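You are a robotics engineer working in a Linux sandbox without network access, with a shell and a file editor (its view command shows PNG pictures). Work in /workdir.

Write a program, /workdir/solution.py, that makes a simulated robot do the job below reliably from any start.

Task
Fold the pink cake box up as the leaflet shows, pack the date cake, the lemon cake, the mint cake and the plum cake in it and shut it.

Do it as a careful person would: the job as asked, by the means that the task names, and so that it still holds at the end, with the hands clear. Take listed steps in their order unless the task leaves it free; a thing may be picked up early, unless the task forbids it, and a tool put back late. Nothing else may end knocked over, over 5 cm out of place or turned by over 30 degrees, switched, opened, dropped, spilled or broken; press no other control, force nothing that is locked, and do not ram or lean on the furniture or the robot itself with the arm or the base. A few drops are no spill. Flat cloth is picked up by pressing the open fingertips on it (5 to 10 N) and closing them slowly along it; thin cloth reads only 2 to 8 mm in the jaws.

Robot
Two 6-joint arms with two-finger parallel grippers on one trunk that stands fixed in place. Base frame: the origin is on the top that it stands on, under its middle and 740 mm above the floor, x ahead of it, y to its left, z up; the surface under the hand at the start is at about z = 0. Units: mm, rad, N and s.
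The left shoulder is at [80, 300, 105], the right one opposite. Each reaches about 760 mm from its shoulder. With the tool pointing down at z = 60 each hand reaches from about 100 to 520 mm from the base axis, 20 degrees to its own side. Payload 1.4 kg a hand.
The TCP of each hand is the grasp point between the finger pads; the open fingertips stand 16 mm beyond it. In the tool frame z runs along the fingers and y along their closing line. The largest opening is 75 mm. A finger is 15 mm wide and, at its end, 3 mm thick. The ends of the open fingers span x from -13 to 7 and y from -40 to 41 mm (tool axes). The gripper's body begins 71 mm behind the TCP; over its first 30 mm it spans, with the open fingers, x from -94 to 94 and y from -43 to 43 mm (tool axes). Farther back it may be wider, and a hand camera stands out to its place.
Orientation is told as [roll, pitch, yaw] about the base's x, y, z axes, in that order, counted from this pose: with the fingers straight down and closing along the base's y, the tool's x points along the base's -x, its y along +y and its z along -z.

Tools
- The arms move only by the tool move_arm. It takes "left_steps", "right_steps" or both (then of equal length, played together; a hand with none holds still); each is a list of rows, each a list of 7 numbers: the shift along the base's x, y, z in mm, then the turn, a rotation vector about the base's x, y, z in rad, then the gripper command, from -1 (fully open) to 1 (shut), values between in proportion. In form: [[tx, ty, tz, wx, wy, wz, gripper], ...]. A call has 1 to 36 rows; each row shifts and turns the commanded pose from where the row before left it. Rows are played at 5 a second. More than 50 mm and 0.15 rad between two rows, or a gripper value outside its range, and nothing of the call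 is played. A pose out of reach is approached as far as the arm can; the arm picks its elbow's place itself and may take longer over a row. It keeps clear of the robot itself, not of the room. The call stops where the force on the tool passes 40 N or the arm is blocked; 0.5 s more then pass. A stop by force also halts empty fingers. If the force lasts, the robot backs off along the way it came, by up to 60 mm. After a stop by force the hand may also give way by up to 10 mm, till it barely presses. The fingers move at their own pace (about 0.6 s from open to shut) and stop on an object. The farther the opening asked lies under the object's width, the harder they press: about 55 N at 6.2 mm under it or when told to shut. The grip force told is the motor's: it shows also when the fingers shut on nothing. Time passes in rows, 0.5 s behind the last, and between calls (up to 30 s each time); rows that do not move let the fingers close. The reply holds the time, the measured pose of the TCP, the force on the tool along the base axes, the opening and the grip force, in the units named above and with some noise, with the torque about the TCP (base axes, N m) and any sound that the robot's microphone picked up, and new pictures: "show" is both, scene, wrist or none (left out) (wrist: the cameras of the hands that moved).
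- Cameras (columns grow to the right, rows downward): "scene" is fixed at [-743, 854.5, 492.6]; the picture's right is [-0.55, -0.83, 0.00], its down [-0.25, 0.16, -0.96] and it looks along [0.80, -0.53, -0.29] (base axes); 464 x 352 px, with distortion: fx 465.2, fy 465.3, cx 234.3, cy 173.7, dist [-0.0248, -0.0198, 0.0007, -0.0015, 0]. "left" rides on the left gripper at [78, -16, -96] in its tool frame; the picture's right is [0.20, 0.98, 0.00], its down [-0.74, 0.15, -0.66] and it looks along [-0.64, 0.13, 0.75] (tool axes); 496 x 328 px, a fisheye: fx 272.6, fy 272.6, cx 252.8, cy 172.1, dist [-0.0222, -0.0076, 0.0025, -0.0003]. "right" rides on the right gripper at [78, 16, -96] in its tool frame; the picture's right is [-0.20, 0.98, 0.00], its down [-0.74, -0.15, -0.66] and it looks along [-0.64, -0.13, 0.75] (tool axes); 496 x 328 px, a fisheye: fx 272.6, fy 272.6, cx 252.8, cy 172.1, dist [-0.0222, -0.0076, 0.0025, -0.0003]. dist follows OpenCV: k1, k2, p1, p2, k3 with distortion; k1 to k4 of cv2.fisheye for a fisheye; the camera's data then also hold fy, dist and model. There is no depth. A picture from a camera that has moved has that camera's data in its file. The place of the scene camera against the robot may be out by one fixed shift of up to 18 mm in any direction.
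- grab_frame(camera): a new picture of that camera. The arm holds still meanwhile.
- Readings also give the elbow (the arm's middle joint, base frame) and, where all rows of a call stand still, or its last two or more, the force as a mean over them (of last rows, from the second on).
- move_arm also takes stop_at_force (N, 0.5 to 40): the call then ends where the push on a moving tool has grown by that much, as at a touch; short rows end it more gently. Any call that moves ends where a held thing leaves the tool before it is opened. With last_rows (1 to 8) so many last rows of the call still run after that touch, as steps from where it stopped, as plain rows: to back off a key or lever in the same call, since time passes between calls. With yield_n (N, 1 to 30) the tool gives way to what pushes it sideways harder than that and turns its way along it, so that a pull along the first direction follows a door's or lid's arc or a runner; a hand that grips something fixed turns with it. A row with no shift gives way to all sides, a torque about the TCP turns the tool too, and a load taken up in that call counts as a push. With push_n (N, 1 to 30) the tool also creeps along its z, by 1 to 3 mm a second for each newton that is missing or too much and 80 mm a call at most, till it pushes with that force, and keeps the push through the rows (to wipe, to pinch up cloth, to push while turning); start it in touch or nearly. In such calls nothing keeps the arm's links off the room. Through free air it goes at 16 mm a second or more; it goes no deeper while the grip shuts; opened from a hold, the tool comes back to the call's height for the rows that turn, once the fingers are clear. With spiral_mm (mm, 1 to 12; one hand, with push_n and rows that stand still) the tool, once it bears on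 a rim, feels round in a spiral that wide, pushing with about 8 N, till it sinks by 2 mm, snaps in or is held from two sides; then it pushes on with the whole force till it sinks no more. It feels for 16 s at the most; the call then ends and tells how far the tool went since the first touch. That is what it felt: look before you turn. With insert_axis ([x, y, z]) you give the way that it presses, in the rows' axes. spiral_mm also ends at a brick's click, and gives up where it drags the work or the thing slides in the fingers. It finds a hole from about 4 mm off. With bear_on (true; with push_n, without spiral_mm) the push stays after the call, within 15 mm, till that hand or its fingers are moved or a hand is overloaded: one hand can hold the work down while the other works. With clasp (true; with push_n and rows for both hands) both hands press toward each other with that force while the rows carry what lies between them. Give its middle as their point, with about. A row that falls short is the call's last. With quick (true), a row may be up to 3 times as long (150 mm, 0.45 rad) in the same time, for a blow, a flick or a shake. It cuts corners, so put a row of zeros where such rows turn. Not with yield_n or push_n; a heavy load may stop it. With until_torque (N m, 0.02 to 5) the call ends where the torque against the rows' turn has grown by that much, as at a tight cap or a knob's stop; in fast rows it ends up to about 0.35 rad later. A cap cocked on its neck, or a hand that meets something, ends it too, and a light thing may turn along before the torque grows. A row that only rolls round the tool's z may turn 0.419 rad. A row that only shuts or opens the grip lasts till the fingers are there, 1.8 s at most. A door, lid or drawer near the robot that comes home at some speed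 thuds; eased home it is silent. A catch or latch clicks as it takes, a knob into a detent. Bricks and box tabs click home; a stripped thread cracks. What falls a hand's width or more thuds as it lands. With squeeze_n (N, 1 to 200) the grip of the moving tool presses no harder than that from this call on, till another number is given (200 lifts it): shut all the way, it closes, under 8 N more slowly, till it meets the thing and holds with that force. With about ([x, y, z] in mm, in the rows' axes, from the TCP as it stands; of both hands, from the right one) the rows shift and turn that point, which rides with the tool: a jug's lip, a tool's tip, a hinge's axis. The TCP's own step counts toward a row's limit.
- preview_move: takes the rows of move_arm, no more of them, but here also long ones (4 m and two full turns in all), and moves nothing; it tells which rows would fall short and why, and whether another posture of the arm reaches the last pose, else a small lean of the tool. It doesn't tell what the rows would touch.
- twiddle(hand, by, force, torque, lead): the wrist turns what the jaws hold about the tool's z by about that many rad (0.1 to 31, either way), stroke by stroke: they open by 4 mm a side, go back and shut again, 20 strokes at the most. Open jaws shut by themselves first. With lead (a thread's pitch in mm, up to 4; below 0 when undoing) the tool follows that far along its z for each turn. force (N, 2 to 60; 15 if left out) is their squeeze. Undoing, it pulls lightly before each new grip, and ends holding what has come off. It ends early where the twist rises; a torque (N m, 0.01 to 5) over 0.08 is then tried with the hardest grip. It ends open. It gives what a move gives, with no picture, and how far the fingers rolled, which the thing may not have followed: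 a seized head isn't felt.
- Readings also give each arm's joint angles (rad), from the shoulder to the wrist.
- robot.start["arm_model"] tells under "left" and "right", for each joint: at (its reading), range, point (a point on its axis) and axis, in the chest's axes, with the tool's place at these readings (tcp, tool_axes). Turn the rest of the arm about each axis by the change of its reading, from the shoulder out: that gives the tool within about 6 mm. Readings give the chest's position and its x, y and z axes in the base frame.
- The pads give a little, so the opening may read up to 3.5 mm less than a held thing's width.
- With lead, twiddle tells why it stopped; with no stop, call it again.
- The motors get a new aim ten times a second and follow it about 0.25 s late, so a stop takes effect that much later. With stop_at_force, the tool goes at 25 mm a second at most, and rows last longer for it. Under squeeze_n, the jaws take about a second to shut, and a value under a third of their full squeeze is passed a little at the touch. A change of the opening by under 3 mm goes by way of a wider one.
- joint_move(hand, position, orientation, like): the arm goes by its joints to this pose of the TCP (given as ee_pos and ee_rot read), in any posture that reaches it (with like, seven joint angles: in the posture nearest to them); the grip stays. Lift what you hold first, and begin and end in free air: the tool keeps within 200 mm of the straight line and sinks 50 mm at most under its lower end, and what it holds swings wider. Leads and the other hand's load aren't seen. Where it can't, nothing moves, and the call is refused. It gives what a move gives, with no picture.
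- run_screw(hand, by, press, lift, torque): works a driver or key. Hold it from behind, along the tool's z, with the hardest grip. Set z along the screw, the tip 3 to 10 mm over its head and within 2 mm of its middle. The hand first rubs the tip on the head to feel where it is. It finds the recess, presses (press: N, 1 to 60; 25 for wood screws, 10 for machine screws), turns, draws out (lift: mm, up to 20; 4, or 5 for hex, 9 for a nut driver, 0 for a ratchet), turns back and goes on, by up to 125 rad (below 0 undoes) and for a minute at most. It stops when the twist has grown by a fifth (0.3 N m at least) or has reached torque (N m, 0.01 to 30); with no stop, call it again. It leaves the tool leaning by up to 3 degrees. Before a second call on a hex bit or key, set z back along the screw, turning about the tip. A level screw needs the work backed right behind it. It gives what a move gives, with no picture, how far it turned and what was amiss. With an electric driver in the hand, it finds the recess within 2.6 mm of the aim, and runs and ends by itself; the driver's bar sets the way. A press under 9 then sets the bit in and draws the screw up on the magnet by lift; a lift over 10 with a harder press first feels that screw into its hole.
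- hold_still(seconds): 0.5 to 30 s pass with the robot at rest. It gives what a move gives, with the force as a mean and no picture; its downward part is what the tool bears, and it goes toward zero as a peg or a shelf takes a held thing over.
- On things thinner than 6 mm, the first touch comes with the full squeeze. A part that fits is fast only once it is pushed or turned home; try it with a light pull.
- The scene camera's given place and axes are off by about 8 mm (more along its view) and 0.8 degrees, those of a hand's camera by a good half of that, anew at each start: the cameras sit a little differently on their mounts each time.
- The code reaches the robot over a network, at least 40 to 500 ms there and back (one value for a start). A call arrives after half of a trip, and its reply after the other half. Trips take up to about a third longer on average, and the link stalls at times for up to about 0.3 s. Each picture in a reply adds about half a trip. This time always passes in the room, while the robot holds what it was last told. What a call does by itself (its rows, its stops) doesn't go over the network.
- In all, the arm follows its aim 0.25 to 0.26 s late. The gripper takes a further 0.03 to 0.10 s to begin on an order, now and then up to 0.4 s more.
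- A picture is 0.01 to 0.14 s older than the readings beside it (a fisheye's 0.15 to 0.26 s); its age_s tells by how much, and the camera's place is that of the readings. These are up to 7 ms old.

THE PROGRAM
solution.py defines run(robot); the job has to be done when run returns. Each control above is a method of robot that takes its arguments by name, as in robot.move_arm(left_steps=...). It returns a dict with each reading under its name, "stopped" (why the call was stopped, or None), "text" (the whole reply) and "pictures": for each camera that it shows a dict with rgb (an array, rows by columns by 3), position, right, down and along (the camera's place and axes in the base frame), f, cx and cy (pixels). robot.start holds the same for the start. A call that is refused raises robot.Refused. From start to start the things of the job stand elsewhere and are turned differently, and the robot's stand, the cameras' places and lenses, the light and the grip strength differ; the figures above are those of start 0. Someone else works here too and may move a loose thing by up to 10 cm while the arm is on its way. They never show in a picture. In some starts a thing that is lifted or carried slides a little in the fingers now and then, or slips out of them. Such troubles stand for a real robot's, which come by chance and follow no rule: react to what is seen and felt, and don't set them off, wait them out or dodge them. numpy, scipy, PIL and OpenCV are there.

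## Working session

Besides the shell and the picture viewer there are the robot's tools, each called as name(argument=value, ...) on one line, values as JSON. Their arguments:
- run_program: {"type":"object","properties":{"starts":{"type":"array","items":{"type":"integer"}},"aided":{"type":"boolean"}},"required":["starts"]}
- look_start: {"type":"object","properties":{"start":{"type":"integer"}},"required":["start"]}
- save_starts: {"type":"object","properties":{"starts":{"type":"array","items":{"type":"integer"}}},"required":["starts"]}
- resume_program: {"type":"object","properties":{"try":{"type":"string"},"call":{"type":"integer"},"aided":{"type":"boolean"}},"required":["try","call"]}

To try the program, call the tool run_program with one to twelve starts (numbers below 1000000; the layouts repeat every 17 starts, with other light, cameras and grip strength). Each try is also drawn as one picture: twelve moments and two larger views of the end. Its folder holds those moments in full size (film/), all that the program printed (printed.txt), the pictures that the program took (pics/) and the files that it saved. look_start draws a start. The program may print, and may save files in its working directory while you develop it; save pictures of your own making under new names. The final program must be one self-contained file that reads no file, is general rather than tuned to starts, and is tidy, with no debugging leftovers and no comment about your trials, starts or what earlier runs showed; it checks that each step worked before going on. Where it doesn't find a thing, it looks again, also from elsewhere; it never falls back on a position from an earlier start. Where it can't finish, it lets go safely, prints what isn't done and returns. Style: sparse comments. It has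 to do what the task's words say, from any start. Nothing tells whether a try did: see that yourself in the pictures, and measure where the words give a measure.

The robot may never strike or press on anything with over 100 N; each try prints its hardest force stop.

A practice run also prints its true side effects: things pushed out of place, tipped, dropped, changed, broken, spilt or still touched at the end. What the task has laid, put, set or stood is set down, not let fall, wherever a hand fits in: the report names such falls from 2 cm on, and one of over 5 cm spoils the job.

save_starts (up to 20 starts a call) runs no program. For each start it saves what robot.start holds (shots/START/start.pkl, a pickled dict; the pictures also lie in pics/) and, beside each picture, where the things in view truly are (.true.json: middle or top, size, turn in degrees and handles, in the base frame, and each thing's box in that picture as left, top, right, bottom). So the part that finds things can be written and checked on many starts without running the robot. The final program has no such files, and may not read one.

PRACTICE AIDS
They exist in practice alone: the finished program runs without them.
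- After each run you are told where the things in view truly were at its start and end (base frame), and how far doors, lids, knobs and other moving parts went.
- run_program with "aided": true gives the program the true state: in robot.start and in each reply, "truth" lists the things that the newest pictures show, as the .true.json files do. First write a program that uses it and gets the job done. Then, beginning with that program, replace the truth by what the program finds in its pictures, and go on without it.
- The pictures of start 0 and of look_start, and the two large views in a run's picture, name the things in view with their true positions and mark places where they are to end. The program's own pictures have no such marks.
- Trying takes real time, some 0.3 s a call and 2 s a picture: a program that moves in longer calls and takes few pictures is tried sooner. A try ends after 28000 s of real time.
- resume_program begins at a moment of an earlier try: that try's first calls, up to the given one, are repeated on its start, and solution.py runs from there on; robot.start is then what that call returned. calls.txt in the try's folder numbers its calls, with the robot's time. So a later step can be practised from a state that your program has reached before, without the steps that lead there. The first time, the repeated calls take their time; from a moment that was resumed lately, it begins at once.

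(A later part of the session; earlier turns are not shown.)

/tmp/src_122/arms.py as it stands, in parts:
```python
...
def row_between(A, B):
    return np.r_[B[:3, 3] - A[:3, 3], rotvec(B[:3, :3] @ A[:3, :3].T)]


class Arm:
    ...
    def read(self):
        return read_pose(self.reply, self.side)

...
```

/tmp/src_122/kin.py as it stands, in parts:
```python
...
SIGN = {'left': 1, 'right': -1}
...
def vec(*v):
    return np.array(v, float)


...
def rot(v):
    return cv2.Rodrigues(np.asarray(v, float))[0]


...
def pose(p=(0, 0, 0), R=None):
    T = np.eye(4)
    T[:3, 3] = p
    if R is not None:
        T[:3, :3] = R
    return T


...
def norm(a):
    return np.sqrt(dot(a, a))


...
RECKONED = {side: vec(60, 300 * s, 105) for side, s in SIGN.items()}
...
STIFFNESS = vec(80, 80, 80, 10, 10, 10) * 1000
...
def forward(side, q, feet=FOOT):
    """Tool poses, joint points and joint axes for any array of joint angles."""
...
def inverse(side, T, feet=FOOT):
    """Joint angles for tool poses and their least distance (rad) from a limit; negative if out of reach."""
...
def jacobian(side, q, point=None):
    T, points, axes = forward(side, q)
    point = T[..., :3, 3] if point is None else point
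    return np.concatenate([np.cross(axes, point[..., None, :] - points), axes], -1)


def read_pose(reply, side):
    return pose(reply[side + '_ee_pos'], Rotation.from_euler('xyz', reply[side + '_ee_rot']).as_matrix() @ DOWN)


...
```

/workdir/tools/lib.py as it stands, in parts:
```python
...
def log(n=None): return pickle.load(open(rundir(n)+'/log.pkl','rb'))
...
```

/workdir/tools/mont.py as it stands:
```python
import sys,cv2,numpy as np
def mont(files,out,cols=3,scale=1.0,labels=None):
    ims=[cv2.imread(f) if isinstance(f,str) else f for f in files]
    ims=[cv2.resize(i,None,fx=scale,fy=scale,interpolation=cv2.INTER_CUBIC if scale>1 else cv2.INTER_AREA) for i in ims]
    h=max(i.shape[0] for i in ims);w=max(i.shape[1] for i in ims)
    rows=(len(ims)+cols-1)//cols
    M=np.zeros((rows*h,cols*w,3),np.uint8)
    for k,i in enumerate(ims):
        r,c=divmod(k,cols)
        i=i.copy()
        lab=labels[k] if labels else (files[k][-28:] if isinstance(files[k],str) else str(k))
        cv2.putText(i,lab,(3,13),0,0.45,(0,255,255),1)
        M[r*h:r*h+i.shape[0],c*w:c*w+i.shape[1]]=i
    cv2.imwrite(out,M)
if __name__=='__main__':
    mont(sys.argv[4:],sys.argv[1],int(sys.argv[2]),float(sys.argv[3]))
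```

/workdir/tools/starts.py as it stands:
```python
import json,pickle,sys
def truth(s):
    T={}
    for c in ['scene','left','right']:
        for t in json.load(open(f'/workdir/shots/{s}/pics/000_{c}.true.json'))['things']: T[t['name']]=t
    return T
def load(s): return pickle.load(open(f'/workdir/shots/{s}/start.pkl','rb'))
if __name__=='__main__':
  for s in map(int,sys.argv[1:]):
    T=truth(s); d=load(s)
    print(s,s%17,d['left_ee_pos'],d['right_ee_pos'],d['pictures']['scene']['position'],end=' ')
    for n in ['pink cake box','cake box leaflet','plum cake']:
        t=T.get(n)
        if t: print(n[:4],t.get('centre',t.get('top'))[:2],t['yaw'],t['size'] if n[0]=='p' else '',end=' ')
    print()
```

```bash
cd /workdir && cat > tools/blk2.py <<'E'
import sys,glob,pickle
exec(open('/workdir/tools/lib.py').read())
out=[]
for d in sorted(sum([glob.glob(f'/workdir/runs/{r}_start*') for r in sys.argv[1:]],[])):
    try: L=pickle.load(open(d+'/log.pkl','rb'))
    except Exception: continue
    cmd={}; prev=None
    for e in L:
        if 'left_ee_pos' not in e: continue
        if e['call']=='move_arm':
            for side in SIGN:
                rows=e['kw'].get(side+'_steps')
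                if not rows or prev is None: continue
                T0=read_pose(prev,side); q=inverse(side,T0,RECKONED)[0]
                w=np.r_[-vec(*prev[side+'_ft_force']),-1000*vec(*prev[side+'_moment'])]
                felt=forward(side,q+jacobian(side,q)@w/STIFFNESS,RECKONED)[0]
                C=cmd.get(side,felt)
                if norm((C-felt)[:3,3])>22: C=felt
                Cs=[C]
                for r in rows: Cs.append(pose(Cs[-1][:3,3]+r[:3],rot(r[3:6])@Cs[-1][:3,:3]))
                cmd[side]=Cs[-1]
                if 'would meet' in e['text']: cmd.pop(side); continue
                out.append(dict(d=d[14:],n=e['n'],side=side,Cs=np.array(Cs),T0=T0,T1=read_pose(e,side),stopped=e['stopped'],dt=e['time']-prev['time'],F0=prev[side+'_ft_force'],F1=e[side+'_ft_force'],M1=e[side+'_moment'],rows=np.array(rows),text=e['text'] if e['stopped'] else ''))
        if e.get('stopped'): cmd={s:read_pose(e,s) for s in SIGN}
        prev=e
pickle.dump(out,open('/tmp/calls.pkl','wb')); print(len(out))
E
python3 tools/blk2.py 116 117 118 119 120 122; cat > /tmp/a.py <<'E'
exec(open('/workdir/tools/lib.py').read())
O=pickle.load(open('/tmp/calls.pkl','rb'))
def f(o):
    e0=row_between(o['T0'],o['Cs'][0]); e1=row_between(o['T1'],o['Cs'][-1]); c=row_between(o['Cs'][0],o['Cs'][-1]); m=row_between(o['T0'],o['T1'])
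    return dict(rows=len(o['rows']),e0=round(norm(e0[:3])),e1=round(norm(e1[:3])),r1=round(norm(e1[3:]),2),grow=round(norm((e1-e0)[:3])),cmd=round(norm(c[:3])),moved=round(norm(m[:3])),last=norm(o['rows'][-3:,:3]).round(),dt=round(o['dt'],1),F=vec(*o['F1']).round())
for o in O:
    if o['stopped'] and 'blocked' in o['stopped']: print(o['d'],o['n'],*['%s=%s'%kv for kv in f(o).items()],'out' in o['stopped'][30:])
print([o['text'] for o in O if o['d']=='122_start33' and o['n']==48][0][:900])
ok=[o for o in O if not o['stopped']]
for key in 'grow','e1':
  print(key)
  for o in sorted(ok,key=lambda o:-f(o)[key])[:10]: print(o['d'],o['n'],*['%s=%s'%kv for kv in f(o).items()])
E
python3 /tmp/a.py
```

```text
9898
116_start15 71 rows=1 e0=85 e1=112 r1=0.36 grow=29 cmd=23 moved=7 last=[23.] dt=1.6 F=[ 0. -1.  1.] True
116_start15 78 rows=8 e0=113 e1=120 r1=0.41 grow=14 cmd=32 moved=18 last=[4. 4. 4.] dt=3.5 F=[ 0.  0. -1.] True
118_start33 49 rows=11 e0=23 e1=17 r1=0.06 grow=13 cmd=60 moved=61 last=[4. 4. 4.] dt=4.8 F=[-3.  0. -2.] False
118_start33 63 rows=11 e0=49 e1=20 r1=0.19 grow=39 cmd=53 moved=63 last=[6. 6. 7.] dt=4.6 F=[-1.  0. -0.] False
118_start33 75 rows=8 e0=21 e1=30 r1=0.12 grow=10 cmd=286 moved=280 last=[41. 43. 45.] dt=2.8 F=[-2. -1. -1.] False
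119_start16 64 rows=14 e0=29 e1=132 r1=0.47 grow=108 cmd=126 moved=19 last=[8. 8. 0.] dt=4.1 F=[ 3. -1.  0.] True
119_start8 197 rows=5 e0=17 e1=97 r1=0.4 grow=93 cmd=92 moved=3 last=[14. 21. 21.] dt=2.1 F=[ 0.  1. -1.] True
120_start16 34 rows=9 e0=38 e1=23 r1=0.02 grow=58 cmd=107 moved=55 last=[14. 14.  3.] dt=3.2 F=[ 4. -0. -0.] True
122_start10 89 rows=5 e0=49 e1=70 r1=0.28 grow=98 cmd=109 moved=11 last=[17. 24. 25.] dt=2.3 F=[ 1. -2.  1.] True
122_start16 47 rows=36 e0=13 e1=69 r1=0.19 grow=72 cmd=150 moved=77 last=[3. 3. 3.] dt=9.3 F=[ 2. -0.  1.] True
122_start33 48 rows=11 e0=28 e1=29 r1=0.04 grow=52 cmd=71 moved=58 last=[6. 6. 8.] dt=3.3 F=[-1.  0.  0.] False
122_start33 108 rows=7 e0=24 e1=17 r1=0.07 grow=11 cmd=284 moved=284 last=[45. 45. 45.] dt=2.5 F=[-2.  1. -2.] False
122_start4 244 rows=5 e0=10 e1=99 r1=0.43 grow=102 cmd=109 moved=13 last=[14. 25. 25.] dt=2.1 F=[-1.  1. -0.] True
122_start4 260 rows=5 e0=10 e1=116 r1=0.46 grow=106 cmd=109 moved=9 last=[16. 25. 25.] dt=2.2 F=[-1.  1. -0.] False
122_start4 272 rows=5 e0=15 e1=89 r1=0.36 grow=103 cmd=110 moved=15 last=[14. 25. 25.] dt=2.1 F=[-2.  1. -1.] True
122_start4 284 rows=5 e0=11 e1=110 r1=0.45 grow=101 cmd=110 moved=17 last=[14. 25. 25.] dt=2.1 F=[-1.  1. -0.] True
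122_start4 296 rows=5 e0=15 e1=88 r1=0.35 grow=102 cmd=109 moved=14 last=[14. 25. 25.] dt=2.1 F=[-0.  2.  0.] True
122_start4 311 rows=5 e0=9 e1=106 r1=0.44 grow=99 cmd=106 moved=14 last=[14. 24. 25.] dt=2.2 F=[-0.  1.  0.] True
122_start4 322 rows=5 e0=15 e1=92 r1=0.38 grow=107 cmd=111 moved=12 last=[15. 25. 25.] dt=2.1 F=[-2.  2. -0.] False
time: 121.4
left_ee_pos: [685.1, 129.6, 62.7]
left_ee_rot: [0.134, -0.9, -1.084]
left_ft_force: [-1.2, 0.2, 0.0]
left_moment: [0.0, -0.07, 0.01]
left_opening: 51.2
left_grip_force: 17.2
left_joint angles: [0.161, 1.257, 0.0, 0.286, 0.846, 1.002, -0.627]
left_elbow: [328.1, 256.1, 186.8]
right_ee_pos: [187.7, -96.5, 173.7]
right_ee_rot: [0.576, -0.153, 0.389]
right_ft_force: [-0.6, 0.5, -0.3]
right_moment: [-0.03, -0.02, 0.02]
right_opening: 74.9
right_grip_force: 0.1
right_joint angles: [0.613, -0.262, 0.0, 1.957, 1.159, 1.044, 0.255]
right_elbow: [20.0, -328.0, 359.9]
left joints allow a turn about the tool's z of: [1.396, 0.0]
chest position: [-0.0, -0.1, 105.0]
chest axes: [[1.0, 0.0, 0.0], [0.0, 1.0, 0.0], [0.0, 0.0, 1.0]]
stops so far: 1
stopped in row 11 (left hand): the arm was blocked; the commanded pose is now the measured one
grow
119_start5 49 rows=9 e0=106 e1=14 r1=0.03 grow=118 cmd=175 moved=60 last=[32. 20. 20.] dt=3.3 F=[-1. -2. -2.]
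122_start10 235 rows=7 e0=111 e1=15 r1=0.02 grow=116 cmd=163 moved=58 last=[33. 21. 21.] dt=3.7 F=[ 0.  0. -0.]
119_start10 47 rows=9 e0=115 e1=12 r1=0.03 grow=114 cmd=169 moved=59 last=[32. 20. 20.] dt=3.9 F=[ 2.  3. -1.]
119_start8 212 rows=7 e0=114 e1=9 r1=0.01 grow=113 cmd=163 moved=62 last=[33. 21. 21.] dt=3.0 F=[-2. -1. -2.]
120_start8 50 rows=9 e0=95 e1=18 r1=0.05 grow=113 cmd=164 moved=54 last=[35. 20. 19.] dt=3.4 F=[-1. -1. -2.]
119_start5 38 rows=14 e0=33 e1=81 r1=0.17 grow=110 cmd=170 moved=64 last=[43. 28. 28.] dt=3.4 F=[-6. -9. 23.]
119_start8 49 rows=9 e0=98 e1=11 r1=0.03 grow=109 cmd=164 moved=58 last=[38. 21. 20.] dt=3.3 F=[ 0.  2. -1.]
120_start7 147 rows=7 e0=95 e1=17 r1=0.06 grow=109 cmd=159 moved=55 last=[38. 20. 20.] dt=3.6 F=[ 1. -0. -1.]
122_start5 49 rows=9 e0=99 e1=11 r1=0.01 grow=109 cmd=160 moved=51 last=[33. 20. 13.] dt=3.3 F=[-0. -0. -2.]
122_start5 68 rows=7 e0=122 e1=23 r1=0.1 grow=109 cmd=171 moved=65 last=[32. 20. 20.] dt=3.1 F=[ 0. -1. -1.]
e1
119_start9 53 rows=13 e0=32 e1=128 r1=0.41 grow=97 cmd=149 moved=59 last=[30. 29. 15.] dt=3.4 F=[ 1. -4. 19.]
120_start4 157 rows=13 e0=38 e1=128 r1=0.43 grow=95 cmd=143 moved=52 last=[25. 25.  0.] dt=3.2 F=[-3. -2. 18.]
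122_start5 51 rows=13 e0=25 e1=122 r1=0.36 grow=106 cmd=160 moved=56 last=[30. 30. 14.] dt=3.2 F=[-2. -2. 18.]
119_start9 191 rows=13 e0=21 e1=119 r1=0.37 grow=101 cmd=153 moved=56 last=[27. 27.  0.] dt=3.4 F=[ 0.  0. 17.]
120_start9 52 rows=13 e0=27 e1=119 r1=0.38 grow=94 cmd=150 moved=61 last=[30. 29. 15.] dt=3.4 F=[-1. -5. 17.]
120_start11 51 rows=13 e0=35 e1=116 r1=0.36 grow=91 cmd=137 moved=49 last=[26. 26. 14.] dt=3.2 F=[-1. -2. 15.]
120_start8 209 rows=5 e0=40 e1=115 r1=0.46 grow=79 cmd=89 moved=10 last=[13. 21. 21.] dt=1.6 F=[12.  0.  2.]
119_start9 182 rows=13 e0=22 e1=114 r1=0.35 grow=92 cmd=148 moved=64 last=[27. 26.  0.] dt=3.4 F=[-1.  1. 20.]
122_start10 195 rows=13 e0=16 e1=113 r1=0.38 grow=97 cmd=150 moved=61 last=[27. 26.  0.] dt=3.4 F=[ 0. -2. 19.]
122_start4 153 rows=13 e0=19 e1=112 r1=0.39 grow=94 cmd=138 moved=53 last=[24. 24.  0.] dt=3.2 F=[-0. -3. 21.]
```

```bash
cd /workdir && cat > /tmp/a.py <<'E'
exec(open('/workdir/tools/lib.py').read())
O=pickle.load(open('/tmp/calls.pkl','rb'))
def f(o):
    e0=row_between(o['T0'],o['Cs'][0]); e1=row_between(o['T1'],o['Cs'][-1]); c=row_between(o['Cs'][0],o['Cs'][-1]); m=row_between(o['T0'],o['T1'])
    g=lambda T: inverse(o['side'],T,RECKONED)[0]
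    return dict(rows=len(o['rows']),e0=round(norm(e0[:3])),e1=round(norm(e1[:3])),rg=round(norm((e1-e0)[3:]),2),grow=round(norm((e1-e0)[:3])),cmd=round(norm(c[:3])),moved=round(norm(m[:3])),last=norm(o['rows'][-3:,:3]).round(),dq=((g(o['Cs'][-1])-g(o['T1']))-(g(o['Cs'][0])-g(o['T0'])))[1:5].round(2),F=vec(*o['F1']).round())
F=[(o,f(o)) for o in O]
S=[(o,v) for o,v in F if v['e1']>v['e0']+15 and v['grow']>80 and v['moved']<30]
for o,v in sorted(S,key=lambda t:-t[1]['grow'])[:32]: print(o['d'],o['n'],*['%s=%s'%kv for kv in v.items()],'BLOCKED'*bool(o['stopped']))
E
python3 /tmp/a.py; grep -n -B3 -A3 "#89" runs/122_start10/printed.txt | cut -c1-160
```

```text
117_start1 107 rows=7 e0=57 e1=83 rg=0.19 grow=125 cmd=124 moved=3 last=[21. 21. 21.] dq=[-0.17 -0.31  0.3  -0.07] F=[-1.  1.  6.] BLOCKED
119_start16 64 rows=14 e0=29 e1=132 rg=0.4 grow=108 cmd=126 moved=19 last=[8. 8. 0.] dq=[ 0.01  0.07  0.32 -0.  ] F=[ 3. -1.  0.] BLOCKED
122_start4 322 rows=5 e0=15 e1=92 rg=0.44 grow=107 cmd=111 moved=12 last=[15. 25. 25.] dq=[-0.03 -0.07 -0.3   0.12] F=[-2.  2. -0.] BLOCKED
122_start4 260 rows=5 e0=10 e1=116 rg=0.42 grow=106 cmd=109 moved=9 last=[16. 25. 25.] dq=[-0.   -0.05 -0.34  0.1 ] F=[-1.  1. -0.] BLOCKED
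122_start4 272 rows=5 e0=15 e1=89 rg=0.42 grow=103 cmd=110 moved=15 last=[14. 25. 25.] dq=[-0.04 -0.06 -0.28  0.13] F=[-2.  1. -1.] BLOCKED
122_start4 244 rows=5 e0=10 e1=99 rg=0.4 grow=102 cmd=109 moved=13 last=[14. 25. 25.] dq=[-0.01 -0.05 -0.32  0.1 ] F=[-1.  1. -0.] BLOCKED
122_start4 296 rows=5 e0=15 e1=88 rg=0.41 grow=102 cmd=109 moved=14 last=[14. 25. 25.] dq=[-0.04 -0.07 -0.28  0.11] F=[-0.  2.  0.] BLOCKED
122_start0 276 rows=5 e0=12 e1=90 rg=0.4 grow=101 cmd=117 moved=17 last=[21. 26. 26.] dq=[-0.03 -0.06 -0.31 -0.03] F=[ -4. -13.   1.] 
122_start4 284 rows=5 e0=11 e1=110 rg=0.4 grow=101 cmd=110 moved=17 last=[14. 25. 25.] dq=[-0.01 -0.04 -0.32  0.12] F=[-1.  1. -0.] BLOCKED
122_start4 311 rows=5 e0=9 e1=106 rg=0.4 grow=99 cmd=106 moved=14 last=[14. 24. 25.] dq=[-0.02 -0.04 -0.31  0.11] F=[-0.  1.  0.] BLOCKED
122_start0 283 rows=5 e0=14 e1=87 rg=0.4 grow=98 cmd=117 moved=20 last=[21. 26. 26.] dq=[-0.05 -0.05 -0.3  -0.03] F=[ -2. -13.   4.] 
122_start10 89 rows=5 e0=49 e1=70 rg=0.36 grow=98 cmd=109 moved=11 last=[17. 24. 25.] dq=[-0.05 -0.04 -0.15 -0.24] F=[ 1. -2.  1.] BLOCKED
120_start0 363 rows=5 e0=8 e1=98 rg=0.39 grow=97 cmd=115 moved=19 last=[21. 25. 26.] dq=[-0.04 -0.05 -0.3  -0.04] F=[ -2. -15.   2.] 
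120_start0 370 rows=5 e0=9 e1=99 rg=0.39 grow=97 cmd=114 moved=17 last=[21. 26. 26.] dq=[-0.04 -0.06 -0.29 -0.03] F=[ -3. -13.   2.] 
119_start9 79 rows=5 e0=24 e1=79 rg=0.37 grow=96 cmd=112 moved=16 last=[20. 25. 25.] dq=[-0.04 -0.04 -0.25 -0.14] F=[  1. -11.   4.] 
120_start0 374 rows=5 e0=10 e1=98 rg=0.39 grow=96 cmd=115 moved=19 last=[21. 25. 26.] dq=[-0.04 -0.06 -0.3  -0.04] F=[ -2. -10.   3.] 
120_start7 81 rows=5 e0=19 e1=88 rg=0.39 grow=96 cmd=112 moved=17 last=[20. 24. 24.] dq=[-0.04 -0.04 -0.28 -0.12] F=[ -1. -12.   1.] 
120_start7 85 rows=5 e0=19 e1=88 rg=0.38 grow=96 cmd=111 moved=17 last=[20. 24. 24.] dq=[-0.03 -0.05 -0.28 -0.12] F=[ 1. -9.  4.] 
122_start0 287 rows=5 e0=14 e1=85 rg=0.38 grow=96 cmd=116 moved=20 last=[21. 26. 26.] dq=[-0.03 -0.07 -0.29 -0.03] F=[ -4. -12.   4.] 
119_start9 75 rows=5 e0=23 e1=79 rg=0.37 grow=95 cmd=111 moved=17 last=[20. 25. 25.] dq=[-0.04 -0.05 -0.23 -0.14] F=[  1. -11.   3.] 
120_start7 77 rows=5 e0=19 e1=86 rg=0.39 grow=95 cmd=111 moved=17 last=[20. 24. 24.] dq=[-0.04 -0.04 -0.28 -0.12] F=[ -1. -12.   2.] 
120_start9 81 rows=5 e0=28 e1=74 rg=0.37 grow=95 cmd=113 moved=19 last=[20. 25. 25.] dq=[-0.04 -0.06 -0.22 -0.17] F=[  2. -11.   4.] 
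120_start8 83 rows=5 e0=28 e1=76 rg=0.35 grow=94 cmd=111 moved=18 last=[19. 25. 25.] dq=[-0.05 -0.04 -0.19 -0.17] F=[ 3. -9.  3.] 
119_start8 197 rows=5 e0=17 e1=97 rg=0.38 grow=93 cmd=92 moved=3 last=[14. 21. 21.] dq=[ 0.01  0.02  0.32 -0.09] F=[ 0.  1. -1.] BLOCKED
119_start9 71 rows=5 e0=23 e1=78 rg=0.36 grow=93 cmd=111 moved=19 last=[20. 25. 25.] dq=[-0.03 -0.06 -0.22 -0.15] F=[  2. -10.   5.] 
120_start12 231 rows=5 e0=22 e1=83 rg=0.36 grow=93 cmd=114 moved=24 last=[22. 26. 26.] dq=[-0.04 -0.05 -0.17  0.23] F=[-11.   8.   2.] 
120_start9 73 rows=5 e0=29 e1=73 rg=0.36 grow=93 cmd=112 moved=19 last=[20. 25. 25.] dq=[-0.03 -0.07 -0.21 -0.17] F=[  1. -12.   2.] 
120_start9 77 rows=5 e0=28 e1=73 rg=0.36 grow=93 cmd=113 moved=21 last=[20. 25. 25.] dq=[-0.04 -0.05 -0.22 -0.17] F=[  1. -12.   2.] 
120_start0 308 rows=5 e0=7 e1=87 rg=0.39 grow=92 cmd=105 moved=15 last=[17. 24. 24.] dq=[-0.04 -0.06 -0.25 -0.19] F=[ 1. 15.  1.] 
120_start0 312 rows=5 e0=7 e1=87 rg=0.4 grow=92 cmd=106 moved=15 last=[17. 24. 24.] dq=[-0.04 -0.06 -0.25 -0.2 ] F=[-2. 16.  3.] 
120_start1 335 rows=5 e0=16 e1=82 rg=0.37 grow=92 cmd=110 moved=21 last=[20. 25. 25.] dq=[-0.04 -0.06 -0.2   0.2 ] F=[-11.  -5.   3.] 
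120_start11 332 rows=5 e0=4 e1=89 rg=0.38 grow=92 cmd=108 moved=18 last=[20. 25. 25.] dq=[-0.03 -0.06 -0.23  0.19] F=[-11.  -6.   2.] 
22-  plan pry 0s (281,213,30) right z[-0.5  0.1 -0.9] x[ 0.9  0.1 -0.5] 12 10 hold [-0. 23.]
23-   #83 see r 0.82 h0.8 (279,213,30) d(-0,-1,0.1)
24-   #87 see r 0.82 h1.0 (279,213,30) d(-0,-1,0.0) side- 4(-0~2)
25:   #89 stopped in row 5 (right hand): the arm was blocked (hand on something outside)
26:  TROUBLE #89 the right arm was stopped in row 5 (right hand): the arm was blocked (hand on something ou ['fold_flap', 'pry', 'nudge', 'follow', 'play']
27-   #94 see l 0.88 h0.3 (278,213,30) d(3,-2,0.1) side- 4(-1~1)
28-  plan pry 7s (281,213,30) right z[-0.5  0.1 -0.9] x[ 0.9  0.1 -0.5] 12 8 hold [-0. 24.]
29-   #98 see r 0.82 h0.7 (278,213,30) d(2,0,0.3)
```

```bash
cd /workdir && cat >> /tmp/a.py <<'E'
print()
S=[(o,v) for o,v in F if v['moved']<0.13*v['cmd'] and not o['stopped']]
for o,v in sorted(S,key=lambda t:-t[1]['cmd'])[:22]: print('>>',o['d'],o['n'],*['%s=%s'%kv for kv in v.items()],'BLOCKED'*bool(o['stopped']))
E
python3 /tmp/a.py | grep '>>'
```

```text
>> 119_start20 39 rows=5 e0=30 e1=97 rg=0.28 grow=86 cmd=95 moved=9 last=[12. 22. 22.] dq=[ 0.01  0.    0.08 -0.25] F=[13.  8.  0.] 
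>> 120_start7 220 rows=5 e0=22 e1=59 rg=0.35 grow=81 cmd=94 moved=12 last=[14. 21. 20.] dq=[ 0.01 -0.    0.31 -0.04] F=[12. -2.  3.] 
>> 122_start20 35 rows=5 e0=6 e1=82 rg=0.27 grow=85 cmd=94 moved=9 last=[12. 22. 22.] dq=[ 0.    0.    0.09 -0.23] F=[12.  8.  2.] 
>> 117_start9 37 rows=5 e0=37 e1=110 rg=0.35 grow=84 cmd=93 moved=9 last=[14. 21. 21.] dq=[ 0.02  0.03  0.27 -0.06] F=[10.  2.  2.] 
>> 122_start13 89 rows=5 e0=14 e1=76 rg=0.37 grow=83 cmd=93 moved=10 last=[15. 21. 21.] dq=[-0.04 -0.07 -0.19  0.23] F=[-14.  -5.   2.] 
>> 122_start4 188 rows=5 e0=35 e1=110 rg=0.35 grow=83 cmd=93 moved=10 last=[14. 22. 21.] dq=[ 0.02  0.03  0.27 -0.08] F=[12.  3.  4.] 
>> 120_start8 209 rows=5 e0=40 e1=115 rg=0.32 grow=79 cmd=89 moved=10 last=[13. 21. 21.] dq=[ 0.02  0.05  0.23 -0.09] F=[12.  0.  2.] 
>> 120_start7 197 rows=3 e0=0 e1=83 rg=0.26 grow=83 cmd=87 moved=4 last=[30. 29. 28.] dq=[ 0.11  0.05  0.1  -0.  ] F=[-3. -2. 18.] 
>> 119_start5 228 rows=5 e0=37 e1=107 rg=0.32 grow=79 cmd=86 moved=8 last=[13. 19. 19.] dq=[ 0.01  0.04  0.27 -0.02] F=[12. -0.  2.] 
>> 117_start9 97 rows=3 e0=0 e1=70 rg=0.2 grow=70 cmd=74 moved=4 last=[25. 25. 24.] dq=[ 0.1   0.05  0.05 -0.05] F=[-3. -3. 19.] 
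>> 120_start8 243 rows=7 e0=19 e1=51 rg=0.21 grow=67 cmd=72 moved=4 last=[16. 16.  0.] dq=[0.08 0.08 0.05 0.05] F=[ 1.  2. 19.] 
>> 122_start10 271 rows=7 e0=15 e1=61 rg=0.21 grow=66 cmd=72 moved=6 last=[16. 16.  0.] dq=[0.07 0.09 0.03 0.05] F=[-0.  3. 18.] 
>> 117_start1 72 rows=7 e0=10 e1=58 rg=0.23 grow=66 cmd=71 moved=5 last=[16. 16.  0.] dq=[ 0.08  0.07 -0.03  0.19] F=[-1.  6. 23.] 
>> 120_start15 256 rows=3 e0=0 e1=67 rg=0.19 grow=67 cmd=71 moved=5 last=[29. 22. 21.] dq=[ 0.09  0.07 -0.05  0.16] F=[-1. -0. 24.] 
>> 122_start2 202 rows=3 e0=0 e1=67 rg=0.19 grow=67 cmd=71 moved=5 last=[25. 24. 22.] dq=[ 0.1   0.05  0.03 -0.07] F=[-1. -3. 21.] 
>> 117_start9 64 rows=7 e0=21 e1=44 rg=0.22 grow=64 cmd=70 moved=6 last=[16. 16.  0.] dq=[ 0.07  0.07 -0.01  0.19] F=[-0.  7. 24.] 
>> 120_start15 301 rows=3 e0=0 e1=66 rg=0.2 grow=66 cmd=70 moved=4 last=[26. 23. 21.] dq=[ 0.1   0.06 -0.04  0.16] F=[-1. -1. 24.] 
>> 120_start7 251 rows=7 e0=14 e1=65 rg=0.21 grow=66 cmd=70 moved=4 last=[16. 16.  0.] dq=[0.08 0.09 0.02 0.06] F=[ 1.  2. 20.] 
>> 122_start4 221 rows=7 e0=18 e1=45 rg=0.2 grow=63 cmd=70 moved=8 last=[16. 15.  0.] dq=[0.07 0.08 0.05 0.05] F=[ 0.  4. 18.] 
>> 120_start9 269 rows=7 e0=12 e1=60 rg=0.2 grow=64 cmd=68 moved=4 last=[15. 15.  0.] dq=[0.07 0.1  0.02 0.05] F=[ 2.  3. 20.] 
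>> 119_start5 262 rows=7 e0=26 e1=36 rg=0.21 grow=63 cmd=67 moved=5 last=[15. 15.  0.] dq=[0.06 0.08 0.05 0.06] F=[ 2.  3. 18.] 
>> 120_start15 207 rows=3 e0=0 e1=61 rg=0.18 grow=61 cmd=66 moved=4 last=[25. 20. 20.] dq=[ 0.1   0.04 -0.04  0.15] F=[-3. -3. 22.] 
```

```bash
cd /workdir && for s in 0 2 5 10 14 20; do echo "## $s"; grep -E "TROUBLE|stopped|would meet|again|thud|END" runs/122_start$s/printed.txt | grep -v "held thing left" | sed 's/ cpu[0-9]* *//; s/ again //; s/fold_//; s/#[0-9]* t/t/' | cut -c1-130 | tr '\n' ';'; echo; done; cat src/see.py
```

```text
## 0
flap side+ t187;flap side- t289;ear fear+ t327;ear fear- t358;ear bear+ t448;ear bear- t501;front front t629;flap wing+ t769;flap wing- t920;flap wing- t958;flap tuck t1092;back back t1125;back back t1191;pack 1 t1238;pack 2 t1270;pack 3 t1301;pack 4 t1338;END all done;
## 2
flap side+ t165;flap side- t283;flap side- t307;ear fear+ t344;ear fear- t381;ear bear+ t416;ear bear- t459;ear bear- t492;front front t609;flap wing+ t763;flap wing+ t794;flap wing- t934;flap tuck t1043;back back t1081;back back t1216;pack 1 t1260;pack 2 t1282;pack 3 t1308;pack 4 t1334;END all done;
## 5
flap side+ t155;flap side- t271;ear fear+ t308;ear fear- t337;ear bear+ t378;ear bear- t410;ear bear- t444;  TROUBLE the box is not seen plainly ['front', 'roll_front', 'after', 'see', 'see'];flap wing+ t708;   #257 left hand out of reach, approached as far as the arm can: row 12 (row 12: the arm would meet the robot's body; short by 34;   #268 left hand out of reach, approached as far as the arm can: row 2 (row 2: the arm would meet the robot's body; short by 5.0 ;flap wing- t791;flap tuck t900;back back t928;back back t953;back back t1049;pack 1 t1097;pack 1 t1122;pack 2 t1151;pack 3 t1176;pack 4 t1201;pack 4 t1229;END all done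;
## 10
   #29 right hand out of reach, approached as far as the arm can: row 4 (row 4: the arm would meet the other arm; short by 24.0 mm;flap side+ t202;   #89 stopped in row 5 (right hand): the arm was blocked (hand on something outside);  TROUBLE the right arm was stopped in row 5 (right hand): the arm was blocked (hand on something ou ['flap', 'pry', 'nudge', 'fol;flap side- t322;flap side- t365;ear fear+ t401;ear fear- t430;ear fear- t462;ear bear+ t537;ear bear+ t577;ear bear- t620;front front t792;flap wing+ t964;   #333 left hand out of reach, approached as far as the arm can: row 9 (row 9: the arm would meet the robot's body; short by 3.0 ;   #335 left hand out of reach, approached as far as the arm can: row 2 (row 2: the arm would meet the robot's body; short by 5.0 ;  TROUBLE the left arm finds no free route ['flap', 'pry', 'begin', 'arrange', 'arrange', 'arrive', 'approach', 'travel'];flap wing- t1095;flap tuck t1218;back back t1247;back back t1326;pack 1 t1374;pack 2 t1403;pack 3 t1430;pack 4 t1458;END all done;
## 14
flap side+ t162;flap side+ t191;flap side- t264;ear fear+ t304;ear fear- t335;ear bear+ t370;ear bear- t400;ear bear- t435;front front t538;flap wing+ t674;flap wing+ t728;flap wing+ t763;flap wing- t849;flap tuck t912;back back t944;back back t1026;pack 1 t1063;pack 2 t1090;pack 3 t1108;pack 3 t1132;pack 4 t1159;pack 4 t1182;pack 4 t1210;END all done;
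## 20
flap side+ t159;flap side- t239;ear fear+ t288;ear fear- t318;ear bear+ t349;ear bear+ t379;ear bear- t415;   #175 stopped in row 4 (left hand): the force on the tool passed its limit at 40 N (the readings are from after the stop);  TROUBLE the right arm was stopped in row 4 (left hand): the force on the tool passed its limit at  ['front', 'roll_front', 'insi;front front t577;flap wing+ t648;flap wing- t756;flap wing- t789;flap wing- t817;flap tuck t866;back back t895;back back t927;pack 1 t958;pack 2 t984;pack 3 t1008;pack 4 t1032;END all done;


NAMES = list(PANELS)
CARRIES = np.eye(len(NAMES), dtype=bool)
for _k, _name in enumerate(NAMES[1:], 1):
    CARRIES[:, _k] |= CARRIES[:, NAMES.index(PANELS[_name][0])]
BORDERS = np.array([np.resize(ConvexHull(outline).equations, (8, 3)) for *_, outline in PANELS.values()])
HINGE_POINTS = np.array([(*point, CARD / 2, 1) for _, point, _, _ in PANELS.values()])
HINGE_AXES = np.array([(out[1], -out[0], 0, 0) for _, _, out, _ in PANELS.values()], float)


def outline_samples(step=7):
    """Points along the panels' outlines: panel, place, outward direction and the panel that joins there (-1 at a cut edge)."""
    rows = []
    for k, (*_, outline) in enumerate(PANELS.values()):
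        hull = ConvexHull(outline)
        for (a, b), normal in zip(hull.points[hull.simplices], hull.equations[:, :2]):
            n = int(norm(b - a) / step) + 1
            for p in a + (np.arange(n)[:, None] + 0.5) / n * (b - a):
                gaps = (BORDERS @ vec(*p + 0.5 * normal, 1)).max(-1)
                tab = 4 * (p[0] > 185 and 29 < abs(p[1]) < 61)
                rows.append((k, (p[0] + tab, p[1], 0), (*normal, 0), gaps.argmin() if gaps.min() < 0 else -1))
    return [np.array(column) for column in zip(*rows)]


OWNER, SPOT, OUTWARD, JOINED = outline_samples()


def crossings(frames, eye, points, margin):
    """For each panel, how far (mm) behind each point the line of sight passes through it; nan if it does not."""
    R, origin = frames[:, :3, :3], frames[:, None, :3, 3]
    c, d = (eye - origin) @ R, (points - eye) @ R
    t = (CARD / 2 - c[..., 2]) / (d[..., 2] + 1e-9)
    slant = np.minimum(np.abs((d[..., :2] / (d[..., 2:] + 1e-9)) @ BORDERS[..., :2].transpose(0, 2, 1)), 12)
    gap = (c + t[..., None] * d)[..., :2] @ BORDERS[..., :2].transpose(0, 2, 1) + BORDERS[:, None, :, 2] - margin * slant
    return np.where((gap.max(-1) < margin) & (t > 0), (t - 1) * norm(points - eye), np.nan)


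class Edges:
    """The outline points that a camera at pose C can see."""

    def __init__(self, sight, C, B, angles):
        self.frames = B @ np.array(list(panel_frames(angles).values())[1:])
        R, origin, eye, cut = self.frames[OWNER, :3, :3], self.frames[OWNER, :3, 3], C[:3, 3], JOINED < 0
        up, out = R[:, :, 2], dot(R, OUTWARD[:, None])
        inner = (dot(eye - origin, up) > CARD / 2)[:, None]
        p = dot(R, SPOT[:, None]) + origin + inner * CARD * (up - ~cut[:, None] * out / 2)
        across = (1 - 2 * inner) * CARD * up
        uv, ahead, beyond, under = sight.view.project(np.array([p, p + np.cross(up, out), p + out, p + across]), C)
        normal, bare = (ahead - uv)[:, ::-1] * (1, -1), cut & (dot(eye - p, out) > 0) & (p[:, 2] > 7)
        normal *= (np.sign(dot(normal, np.where(bare[:, None], under, beyond) - uv)) / (norm(normal) + 1e-9))[:, None]
        broad, strip = dot(normal, beyond - uv) > 0.12, bare & (dot(normal, under - uv) > 1.8)
        fold = dot(up, self.frames[JOINED, :3, 2]) < 0.8
        keep = np.flatnonzero(sight.shows(uv, norm(p - eye)) & (broad | strip) & (cut | fold))
        other = np.arange(len(NAMES))[:, None] != OWNER
        keep = keep[~((crossings(self.frames, eye, (p - 2.5 * out * ~strip[:, None])[keep], 1.2) < -0.5) & other[:, keep]).any(0)]
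        past = p + np.where(strip[:, None], 1.7 * across, 3.5 * out)
        backed = ((crossings(self.frames, eye, past[keep], 0.8) > -9) & other[:, keep]).any(0)
        near, far = backed | broad[keep], keep[backed & strip[keep]]
        self.sure = np.r_[(~backed | strip[keep])[near], strip[far]]
        near = keep[near]
        self.owner, self.weight = OWNER[np.r_[near, far]], np.minimum(norm(ahead - uv), 1)[np.r_[near, far]]
        self.p, self.uv, self.normal = np.r_[p[near], (p + across)[far]], np.r_[uv[near], under[far]], np.r_[normal[near], -normal[far]]


# A finger's outline in the tool's frame, y counted from its pad: the edges that the camera sees, then its root and rail
FINGER = np.array([(5.8, 0, 16), (6.6, 2.6, 16), (6.6, 7.4, -11.3), (6.8, 22.2, -47), (-59.7, 2.9, -45), (-4, -0.7, 16), (7, 24, -59), (-70, 24, -60), (-70, 2, -60)])
RAIL = np.array([(-27, y, -63) for y in range(-90, 91, 30)] + [(-27, y, -110) for y in range(90, -91, -30)], float)


def finger_outlines(opening):
    return [(FINGER + Y * opening / 2) * (1, f, 1) for f in (1, -1)]


def camera_seat(views, mount):
    """Where a hand's camera truly sits, told by its open fingers."""
    grey = cv2.GaussianBlur(np.mean([view.rgb.mean(-1) for view in views], 0).astype(np.float32), (0, 0), 0.8)
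    lines = [(F[k], F[k + 1], f, n) for F, f in zip(finger_outlines(WIDE), (1, -1)) for k, n in ((0, 3), (1, 9), (2, 8), (4, 8))]
    p = np.vstack([np.linspace(a, b, n + 2)[1:-1] for a, b, _, n in lines])
    along = np.vstack([np.tile(f * unit(b - a), (n, 1)) for a, b, f, n in lines])
    normal = (views[0].project(p + along, mount) - views[0].project(p, mount))[:, ::-1] * (1, -1)

    def contrast(x, width):
        uv = views[0].project(p + x[:, None, :3] + np.cross(x[:, None, 3:], p), mount)
        outer, inner = (sample(grey, uv + s * (1.5 + 5 * width) * normal / norm(normal)[:, None]) for s in (1, -1))
        return np.tanh((outer - inner) / grey.mean() * 1.5).mean(-1) - 15 * dot(x[:, 3:], x[:, 3:])

    x = climb(contrast, np.zeros(6), (5, 4, 7, 0.006, 0.006, 0.006), 10, 2000, 30)[0]
    return inv(pose(x[:3], rot(x[3:]))) @ mount


class Sight:
    """A hand camera's picture made ready for finding things: its pinkness, and how far it sees past the robot."""

    def __init__(self, view, side, q, seat, opening, balls):
        self.view, self.side, self.q, self.seat = view, side, q, seat
        self.rgb = cv2.GaussianBlur(view.rgb.astype(np.float32), (0, 0), 1.0)
        self.pink = np.log(self.rgb + 6) @ np.float32([1, -1.6, 0.6])
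        rays = view.rays(np.stack(np.meshgrid(np.arange(2, view.w + 2, 4), np.arange(2, view.h + 2, 4)), -1))
        ahead = rays @ balls[:, :3].T
        hit = (ahead > 0) & (dot(balls[:, :3], balls[:, :3]) - ahead ** 2 < (balls[:, 3] + 3) ** 2)
        self.range = np.where(hit, ahead - balls[:, 3], 1e4).min(-1).astype(np.float32)
        for points in *finger_outlines(opening), RAIL:
            hull = cv2.convexHull(np.round(view.project(points, seat) / 4 - 0.5).astype(np.int32))
            cv2.polylines(cv2.fillConvexPoly(self.range, hull, 0), [hull], True, 0, 2)

    def shows(self, uv, distance):
        u, v = np.moveaxis(np.clip(uv, 0, (self.view.w - 1, self.view.h - 1)).astype(int) // 4, -1, 0)
        return self.view.inside(uv, 4) & (self.range[v, u] > distance)

    def offsets(self, edges, reach):
        """How far along its normal each outline point finds its edge, and how plain (0 to 1) that is."""
        steps = np.arange(-reach - 3, reach + 4.0)
        line = edges.uv[:, None] + steps[:, None] * edges.normal[:, None]
        aside = edges.normal[:, None, ::-1] * (1.5, -1.5)
        level = sum(sample(self.pink, line + s * aside) for s in (-1, 0, 1)) / 3
        drop = (level[:, :-4] + level[:, 1:-3] - level[:, 3:-1] - level[:, 4:]) / 2
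        drop = np.where(edges.sure[:, None], drop, np.abs(drop))
        peak = (drop[:, 1:-1] >= np.maximum(drop[:, :-2], drop[:, 2:])) & self.shows(line[:, 3:-3], 1)
        plain = peak * np.clip((drop[:, 1:-1] - 0.04) / 0.08, 0, 1)
        i, k = np.arange(len(line)), ((plain + peak * drop[:, 1:-1]) / (1 + (steps[3:-3] / reach) ** 2)).argmax(1)
        a, b, c = drop[i, k], drop[i, k + 1], drop[i, k + 2]
        return steps[k + 3] + np.clip(0.5 * (c - a) / np.maximum(2 * b - a - c, 1e-4), -1, 1), plain[i, k]


CREASES = slice(3, 2 + len(NAMES))
JOINTS = {side: slice(CREASES.stop + 12 * i, CREASES.stop + 12 * (i + 1)) for i, side in enumerate(SIGN)}
FOUND = 0.62
JOINT_OFFSET, JOINT_PLAY = vec(0.6, 1.1, 1.1, 2.5, 1.6, 2.0), vec(0.2, 0.12, 0.15, 0.25, 0.25, 0.3)


class Belief:
    """A Kalman filter over the box's place, its creases' angles and each arm's lasting and passing joint offsets (mm, degrees)."""

    def __init__(self, starts):
        self.x, self.starts = np.zeros(JOINTS['right'].stop), starts
        self.levers = {side: (jacobian(side, q)[:, :3].T * DEG, sag(side, q) / DEG) for side, q in starts.items()}
        self.P = np.diag(np.r_[40, 40, 10, np.full(len(NAMES) - 1, 0.3), np.tile(np.r_[JOINT_OFFSET, JOINT_PLAY], 2)] ** 2)
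        self.postures, self.fixed, self.suspects = dict.fromkeys(SIGN, np.zeros(6)), set(NAMES), []

    @staticmethod
    def box(x):
        return flat(x[0], x[1], x[2] * DEG), dict(zip(NAMES, np.r_[0, x[CREASES]]))

    def offsets(self, side, x=None):
        return (self.x if x is None else x)[JOINTS[side]].reshape(2, 6).sum(0) * DEG

    def feet(self, x):
        """The readings are true in the start posture, so an arm's errors there show as a shift of its foot."""
        return {side: RECKONED[side] - lever @ (x[JOINTS[side]][:6] + bend) for side, (lever, bend) in self.levers.items()}

    def doubt(self, name):
        return np.sqrt(np.diag(self.P)[2 + NAMES.index(name)])

    def expect(self, name, angle, doubt):
        (self.fixed.add if doubt < 1 else self.fixed.discard)(name)
        k = 2 + NAMES.index(name)
        self.P[k] = self.P[:, k] = 0
        self.x[k], self.P[k, k] = angle, doubt ** 2

    def stir(self, shift, B=None, creases=0.0):
        self.P[:3, :3] += np.diag(vec(shift, shift, shift / 3) ** 2)
        self.P[CREASES, CREASES] += np.diag([(creases * (name not in self.fixed)) ** 2 for name in NAMES[1:]])
        if B is not None:
            self.x[:3] = B[0, 3], B[1, 3], heading(B) / DEG

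    def suspect(self, B=None, **angles):
        """Notes another state that the next pictures are to be tried against."""
        B, angles = self.box(self.x)[0] if B is None else B, dict(self.box(self.x)[1], **angles)
        self.suspects.append([B[0, 3], B[1, 3], self.x[2] + wrap(heading(B) - self.x[2] * DEG) / DEG, *(angles[name] for name in NAMES[1:])])

    def moved(self, side, q):
        play = np.arange(len(self.x))[JOINTS[side]][6:]
        fade = np.ones(len(self.x))
        fade[play] = 0.7 * np.exp(-norm(q - self.postures[side]))
        self.x, self.P, self.postures[side] = self.x * fade, self.P * fade * fade[:, None], q
        self.P[play, play] += (1 - fade[play] ** 2) * JOINT_PLAY ** 2

    def slopes(self, sight, x):
        """The edges in view, and how they move across the picture with each part of the state."""
        T, points, axes = forward(sight.side, sight.q + self.offsets(sight.side, x), self.feet(x))
        edges = Edges(sight, T @ sight.seat, *self.box(x))
        slope = dot(sight.view.project(edges.p + 0.1 * np.eye(3)[:, None], T @ sight.seat) - edges.uv, edges.normal).T / 0.1
        points = np.vstack([dot(edges.frames, HINGE_POINTS[:, None])[:, :3], points])
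        axes = np.vstack([Z, dot(edges.frames, HINGE_AXES[:, None])[1:, :3], -axes])
        swing = (np.cross(edges.p, slope) @ axes.T + slope @ np.cross(points, axes).T) * DEG
        J = np.zeros((len(slope), len(x)))
        J[:, :CREASES.stop] = np.hstack([slope[:, :2], swing[:, :-6] * CARRIES.T[edges.owner]])
        J[:, JOINTS[sight.side]] = np.hstack([swing[:, -6:] + slope @ self.levers[sight.side][0], swing[:, -6:]])
        return edges, J

    def haze(self, sight, names, P=None):
        """The doubt about the hand's place over the box and about the named creases; under 1 is good enough."""
        P = self.P if P is None else P
        tip, J = apply(forward(sight.side, sight.q)[0], TIP), np.zeros((3, len(self.x)))
        J[:, :3] = -np.column_stack([X, Y, np.cross(Z, tip - self.x[:3]) * DEG])
        lever = jacobian(sight.side, sight.q, tip)[:, :3].T * DEG
        J[:, JOINTS[sight.side]] = np.hstack([lever - self.levers[sight.side][0], lever])
        return np.sqrt(max([np.trace(J @ P @ J.T) / 16] + [np.diag(P)[2 + NAMES.index(name)] / 16 for name in names]))

    def promise(self, sight, names):
        edges, J = self.slopes(sight, self.x)
        return self.haze(sight, names, np.linalg.inv(np.linalg.inv(self.P) + J.T @ (J * 0.2 * (edges.weight * edges.sure)[:, None])))

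    def refine(self, sight, x, firmness, reaches):
        """Gauss-Newton from x: the state, its information, its score and the share of the sure outline that was found."""
        for reach in reaches:
            edges, J = self.slopes(sight, x)
            if len(J) < 4 or x[CREASES].max() > 140:
                return x, firmness, -99.0, 0.0
            miss, plain = sight.offsets(edges, reach)
            step = np.zeros(len(x))
            for scale in reach, reach / 2, reach / 3:
                w = plain * edges.weight * np.where(edges.sure, 0.5, 0.12) / (1 + ((miss - J @ step) / max(scale, 1.5)) ** 2) ** 2
                H = J.T @ (J * w[:, None]) + firmness
                step = np.linalg.solve(H, J.T @ (w * miss) - firmness @ (x - self.x))
            x = x + step
        found = plain * np.exp(-0.5 * (miss / 1.5) ** 2)
        score = np.where(edges.sure, 1.7 * found - 0.7, 0.6 * found - 0.15) @ edges.weight - (x - self.x) @ firmness @ (x - self.x) / 3
        return x, H, score, (found * edges.sure) @ edges.weight / (edges.sure @ edges.weight + 4)

    def update(self, sight):
        """Fits the box to a picture from many starts; returns the share of its outline that was found."""
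        self.moved(sight.side, sight.q)
        firmness, doubt, rng = np.linalg.inv(self.P), np.sqrt(np.diag(self.P)), np.random.default_rng(0)
        fits = [self.refine(sight, np.r_[x, self.x[len(x):]], firmness, (20, 10, 5, 3)) for x in [self.x, *self.suspects]]
        for _ in range(1 + (doubt[CREASES].max() > 5)):
            starts = np.tile(max(fits, key=lambda fit: fit[2])[0], (int(min(4 + doubt[0] ** 2 / 12, 150)), 1))
            starts[:, :3] = self.x[:3] + rng.normal(size=(len(starts), 3)) * (doubt[:3] + (3, 3, 1))
            fits += [self.refine(sight, x, firmness, (30, 20, 10, 5, 3)) for x in starts]
            for k in np.flatnonzero(doubt[CREASES] > 5) + CREASES.start:
                best = max(fits, key=lambda fit: fit[2])[0]
                for angle in np.arange(max(self.x[k] - 3 * doubt[k], min(self.x[k] - 10, 0)), min(self.x[k] + 3 * doubt[k], 130), 9):
                    fits.append(self.refine(sight, np.r_[best[:k], angle, best[k + 1:]], firmness, (10, 5, 3)))
        scores = np.array([fit[2] for fit in fits])
        x, H, _, share = self.refine(sight, fits[scores.argmax()][0], firmness, (3, 3))
        if share >= FOUND:
            rivals = np.average([(fit[0] - x) ** 2 for fit in fits], 0, np.exp((scores - scores.max()) / 1.2))
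            self.x, self.P = x, np.linalg.inv(H) + np.diag(rivals * (np.arange(len(x)) < CREASES.stop))
            FOOT.update(self.feet(x))
        return share
```

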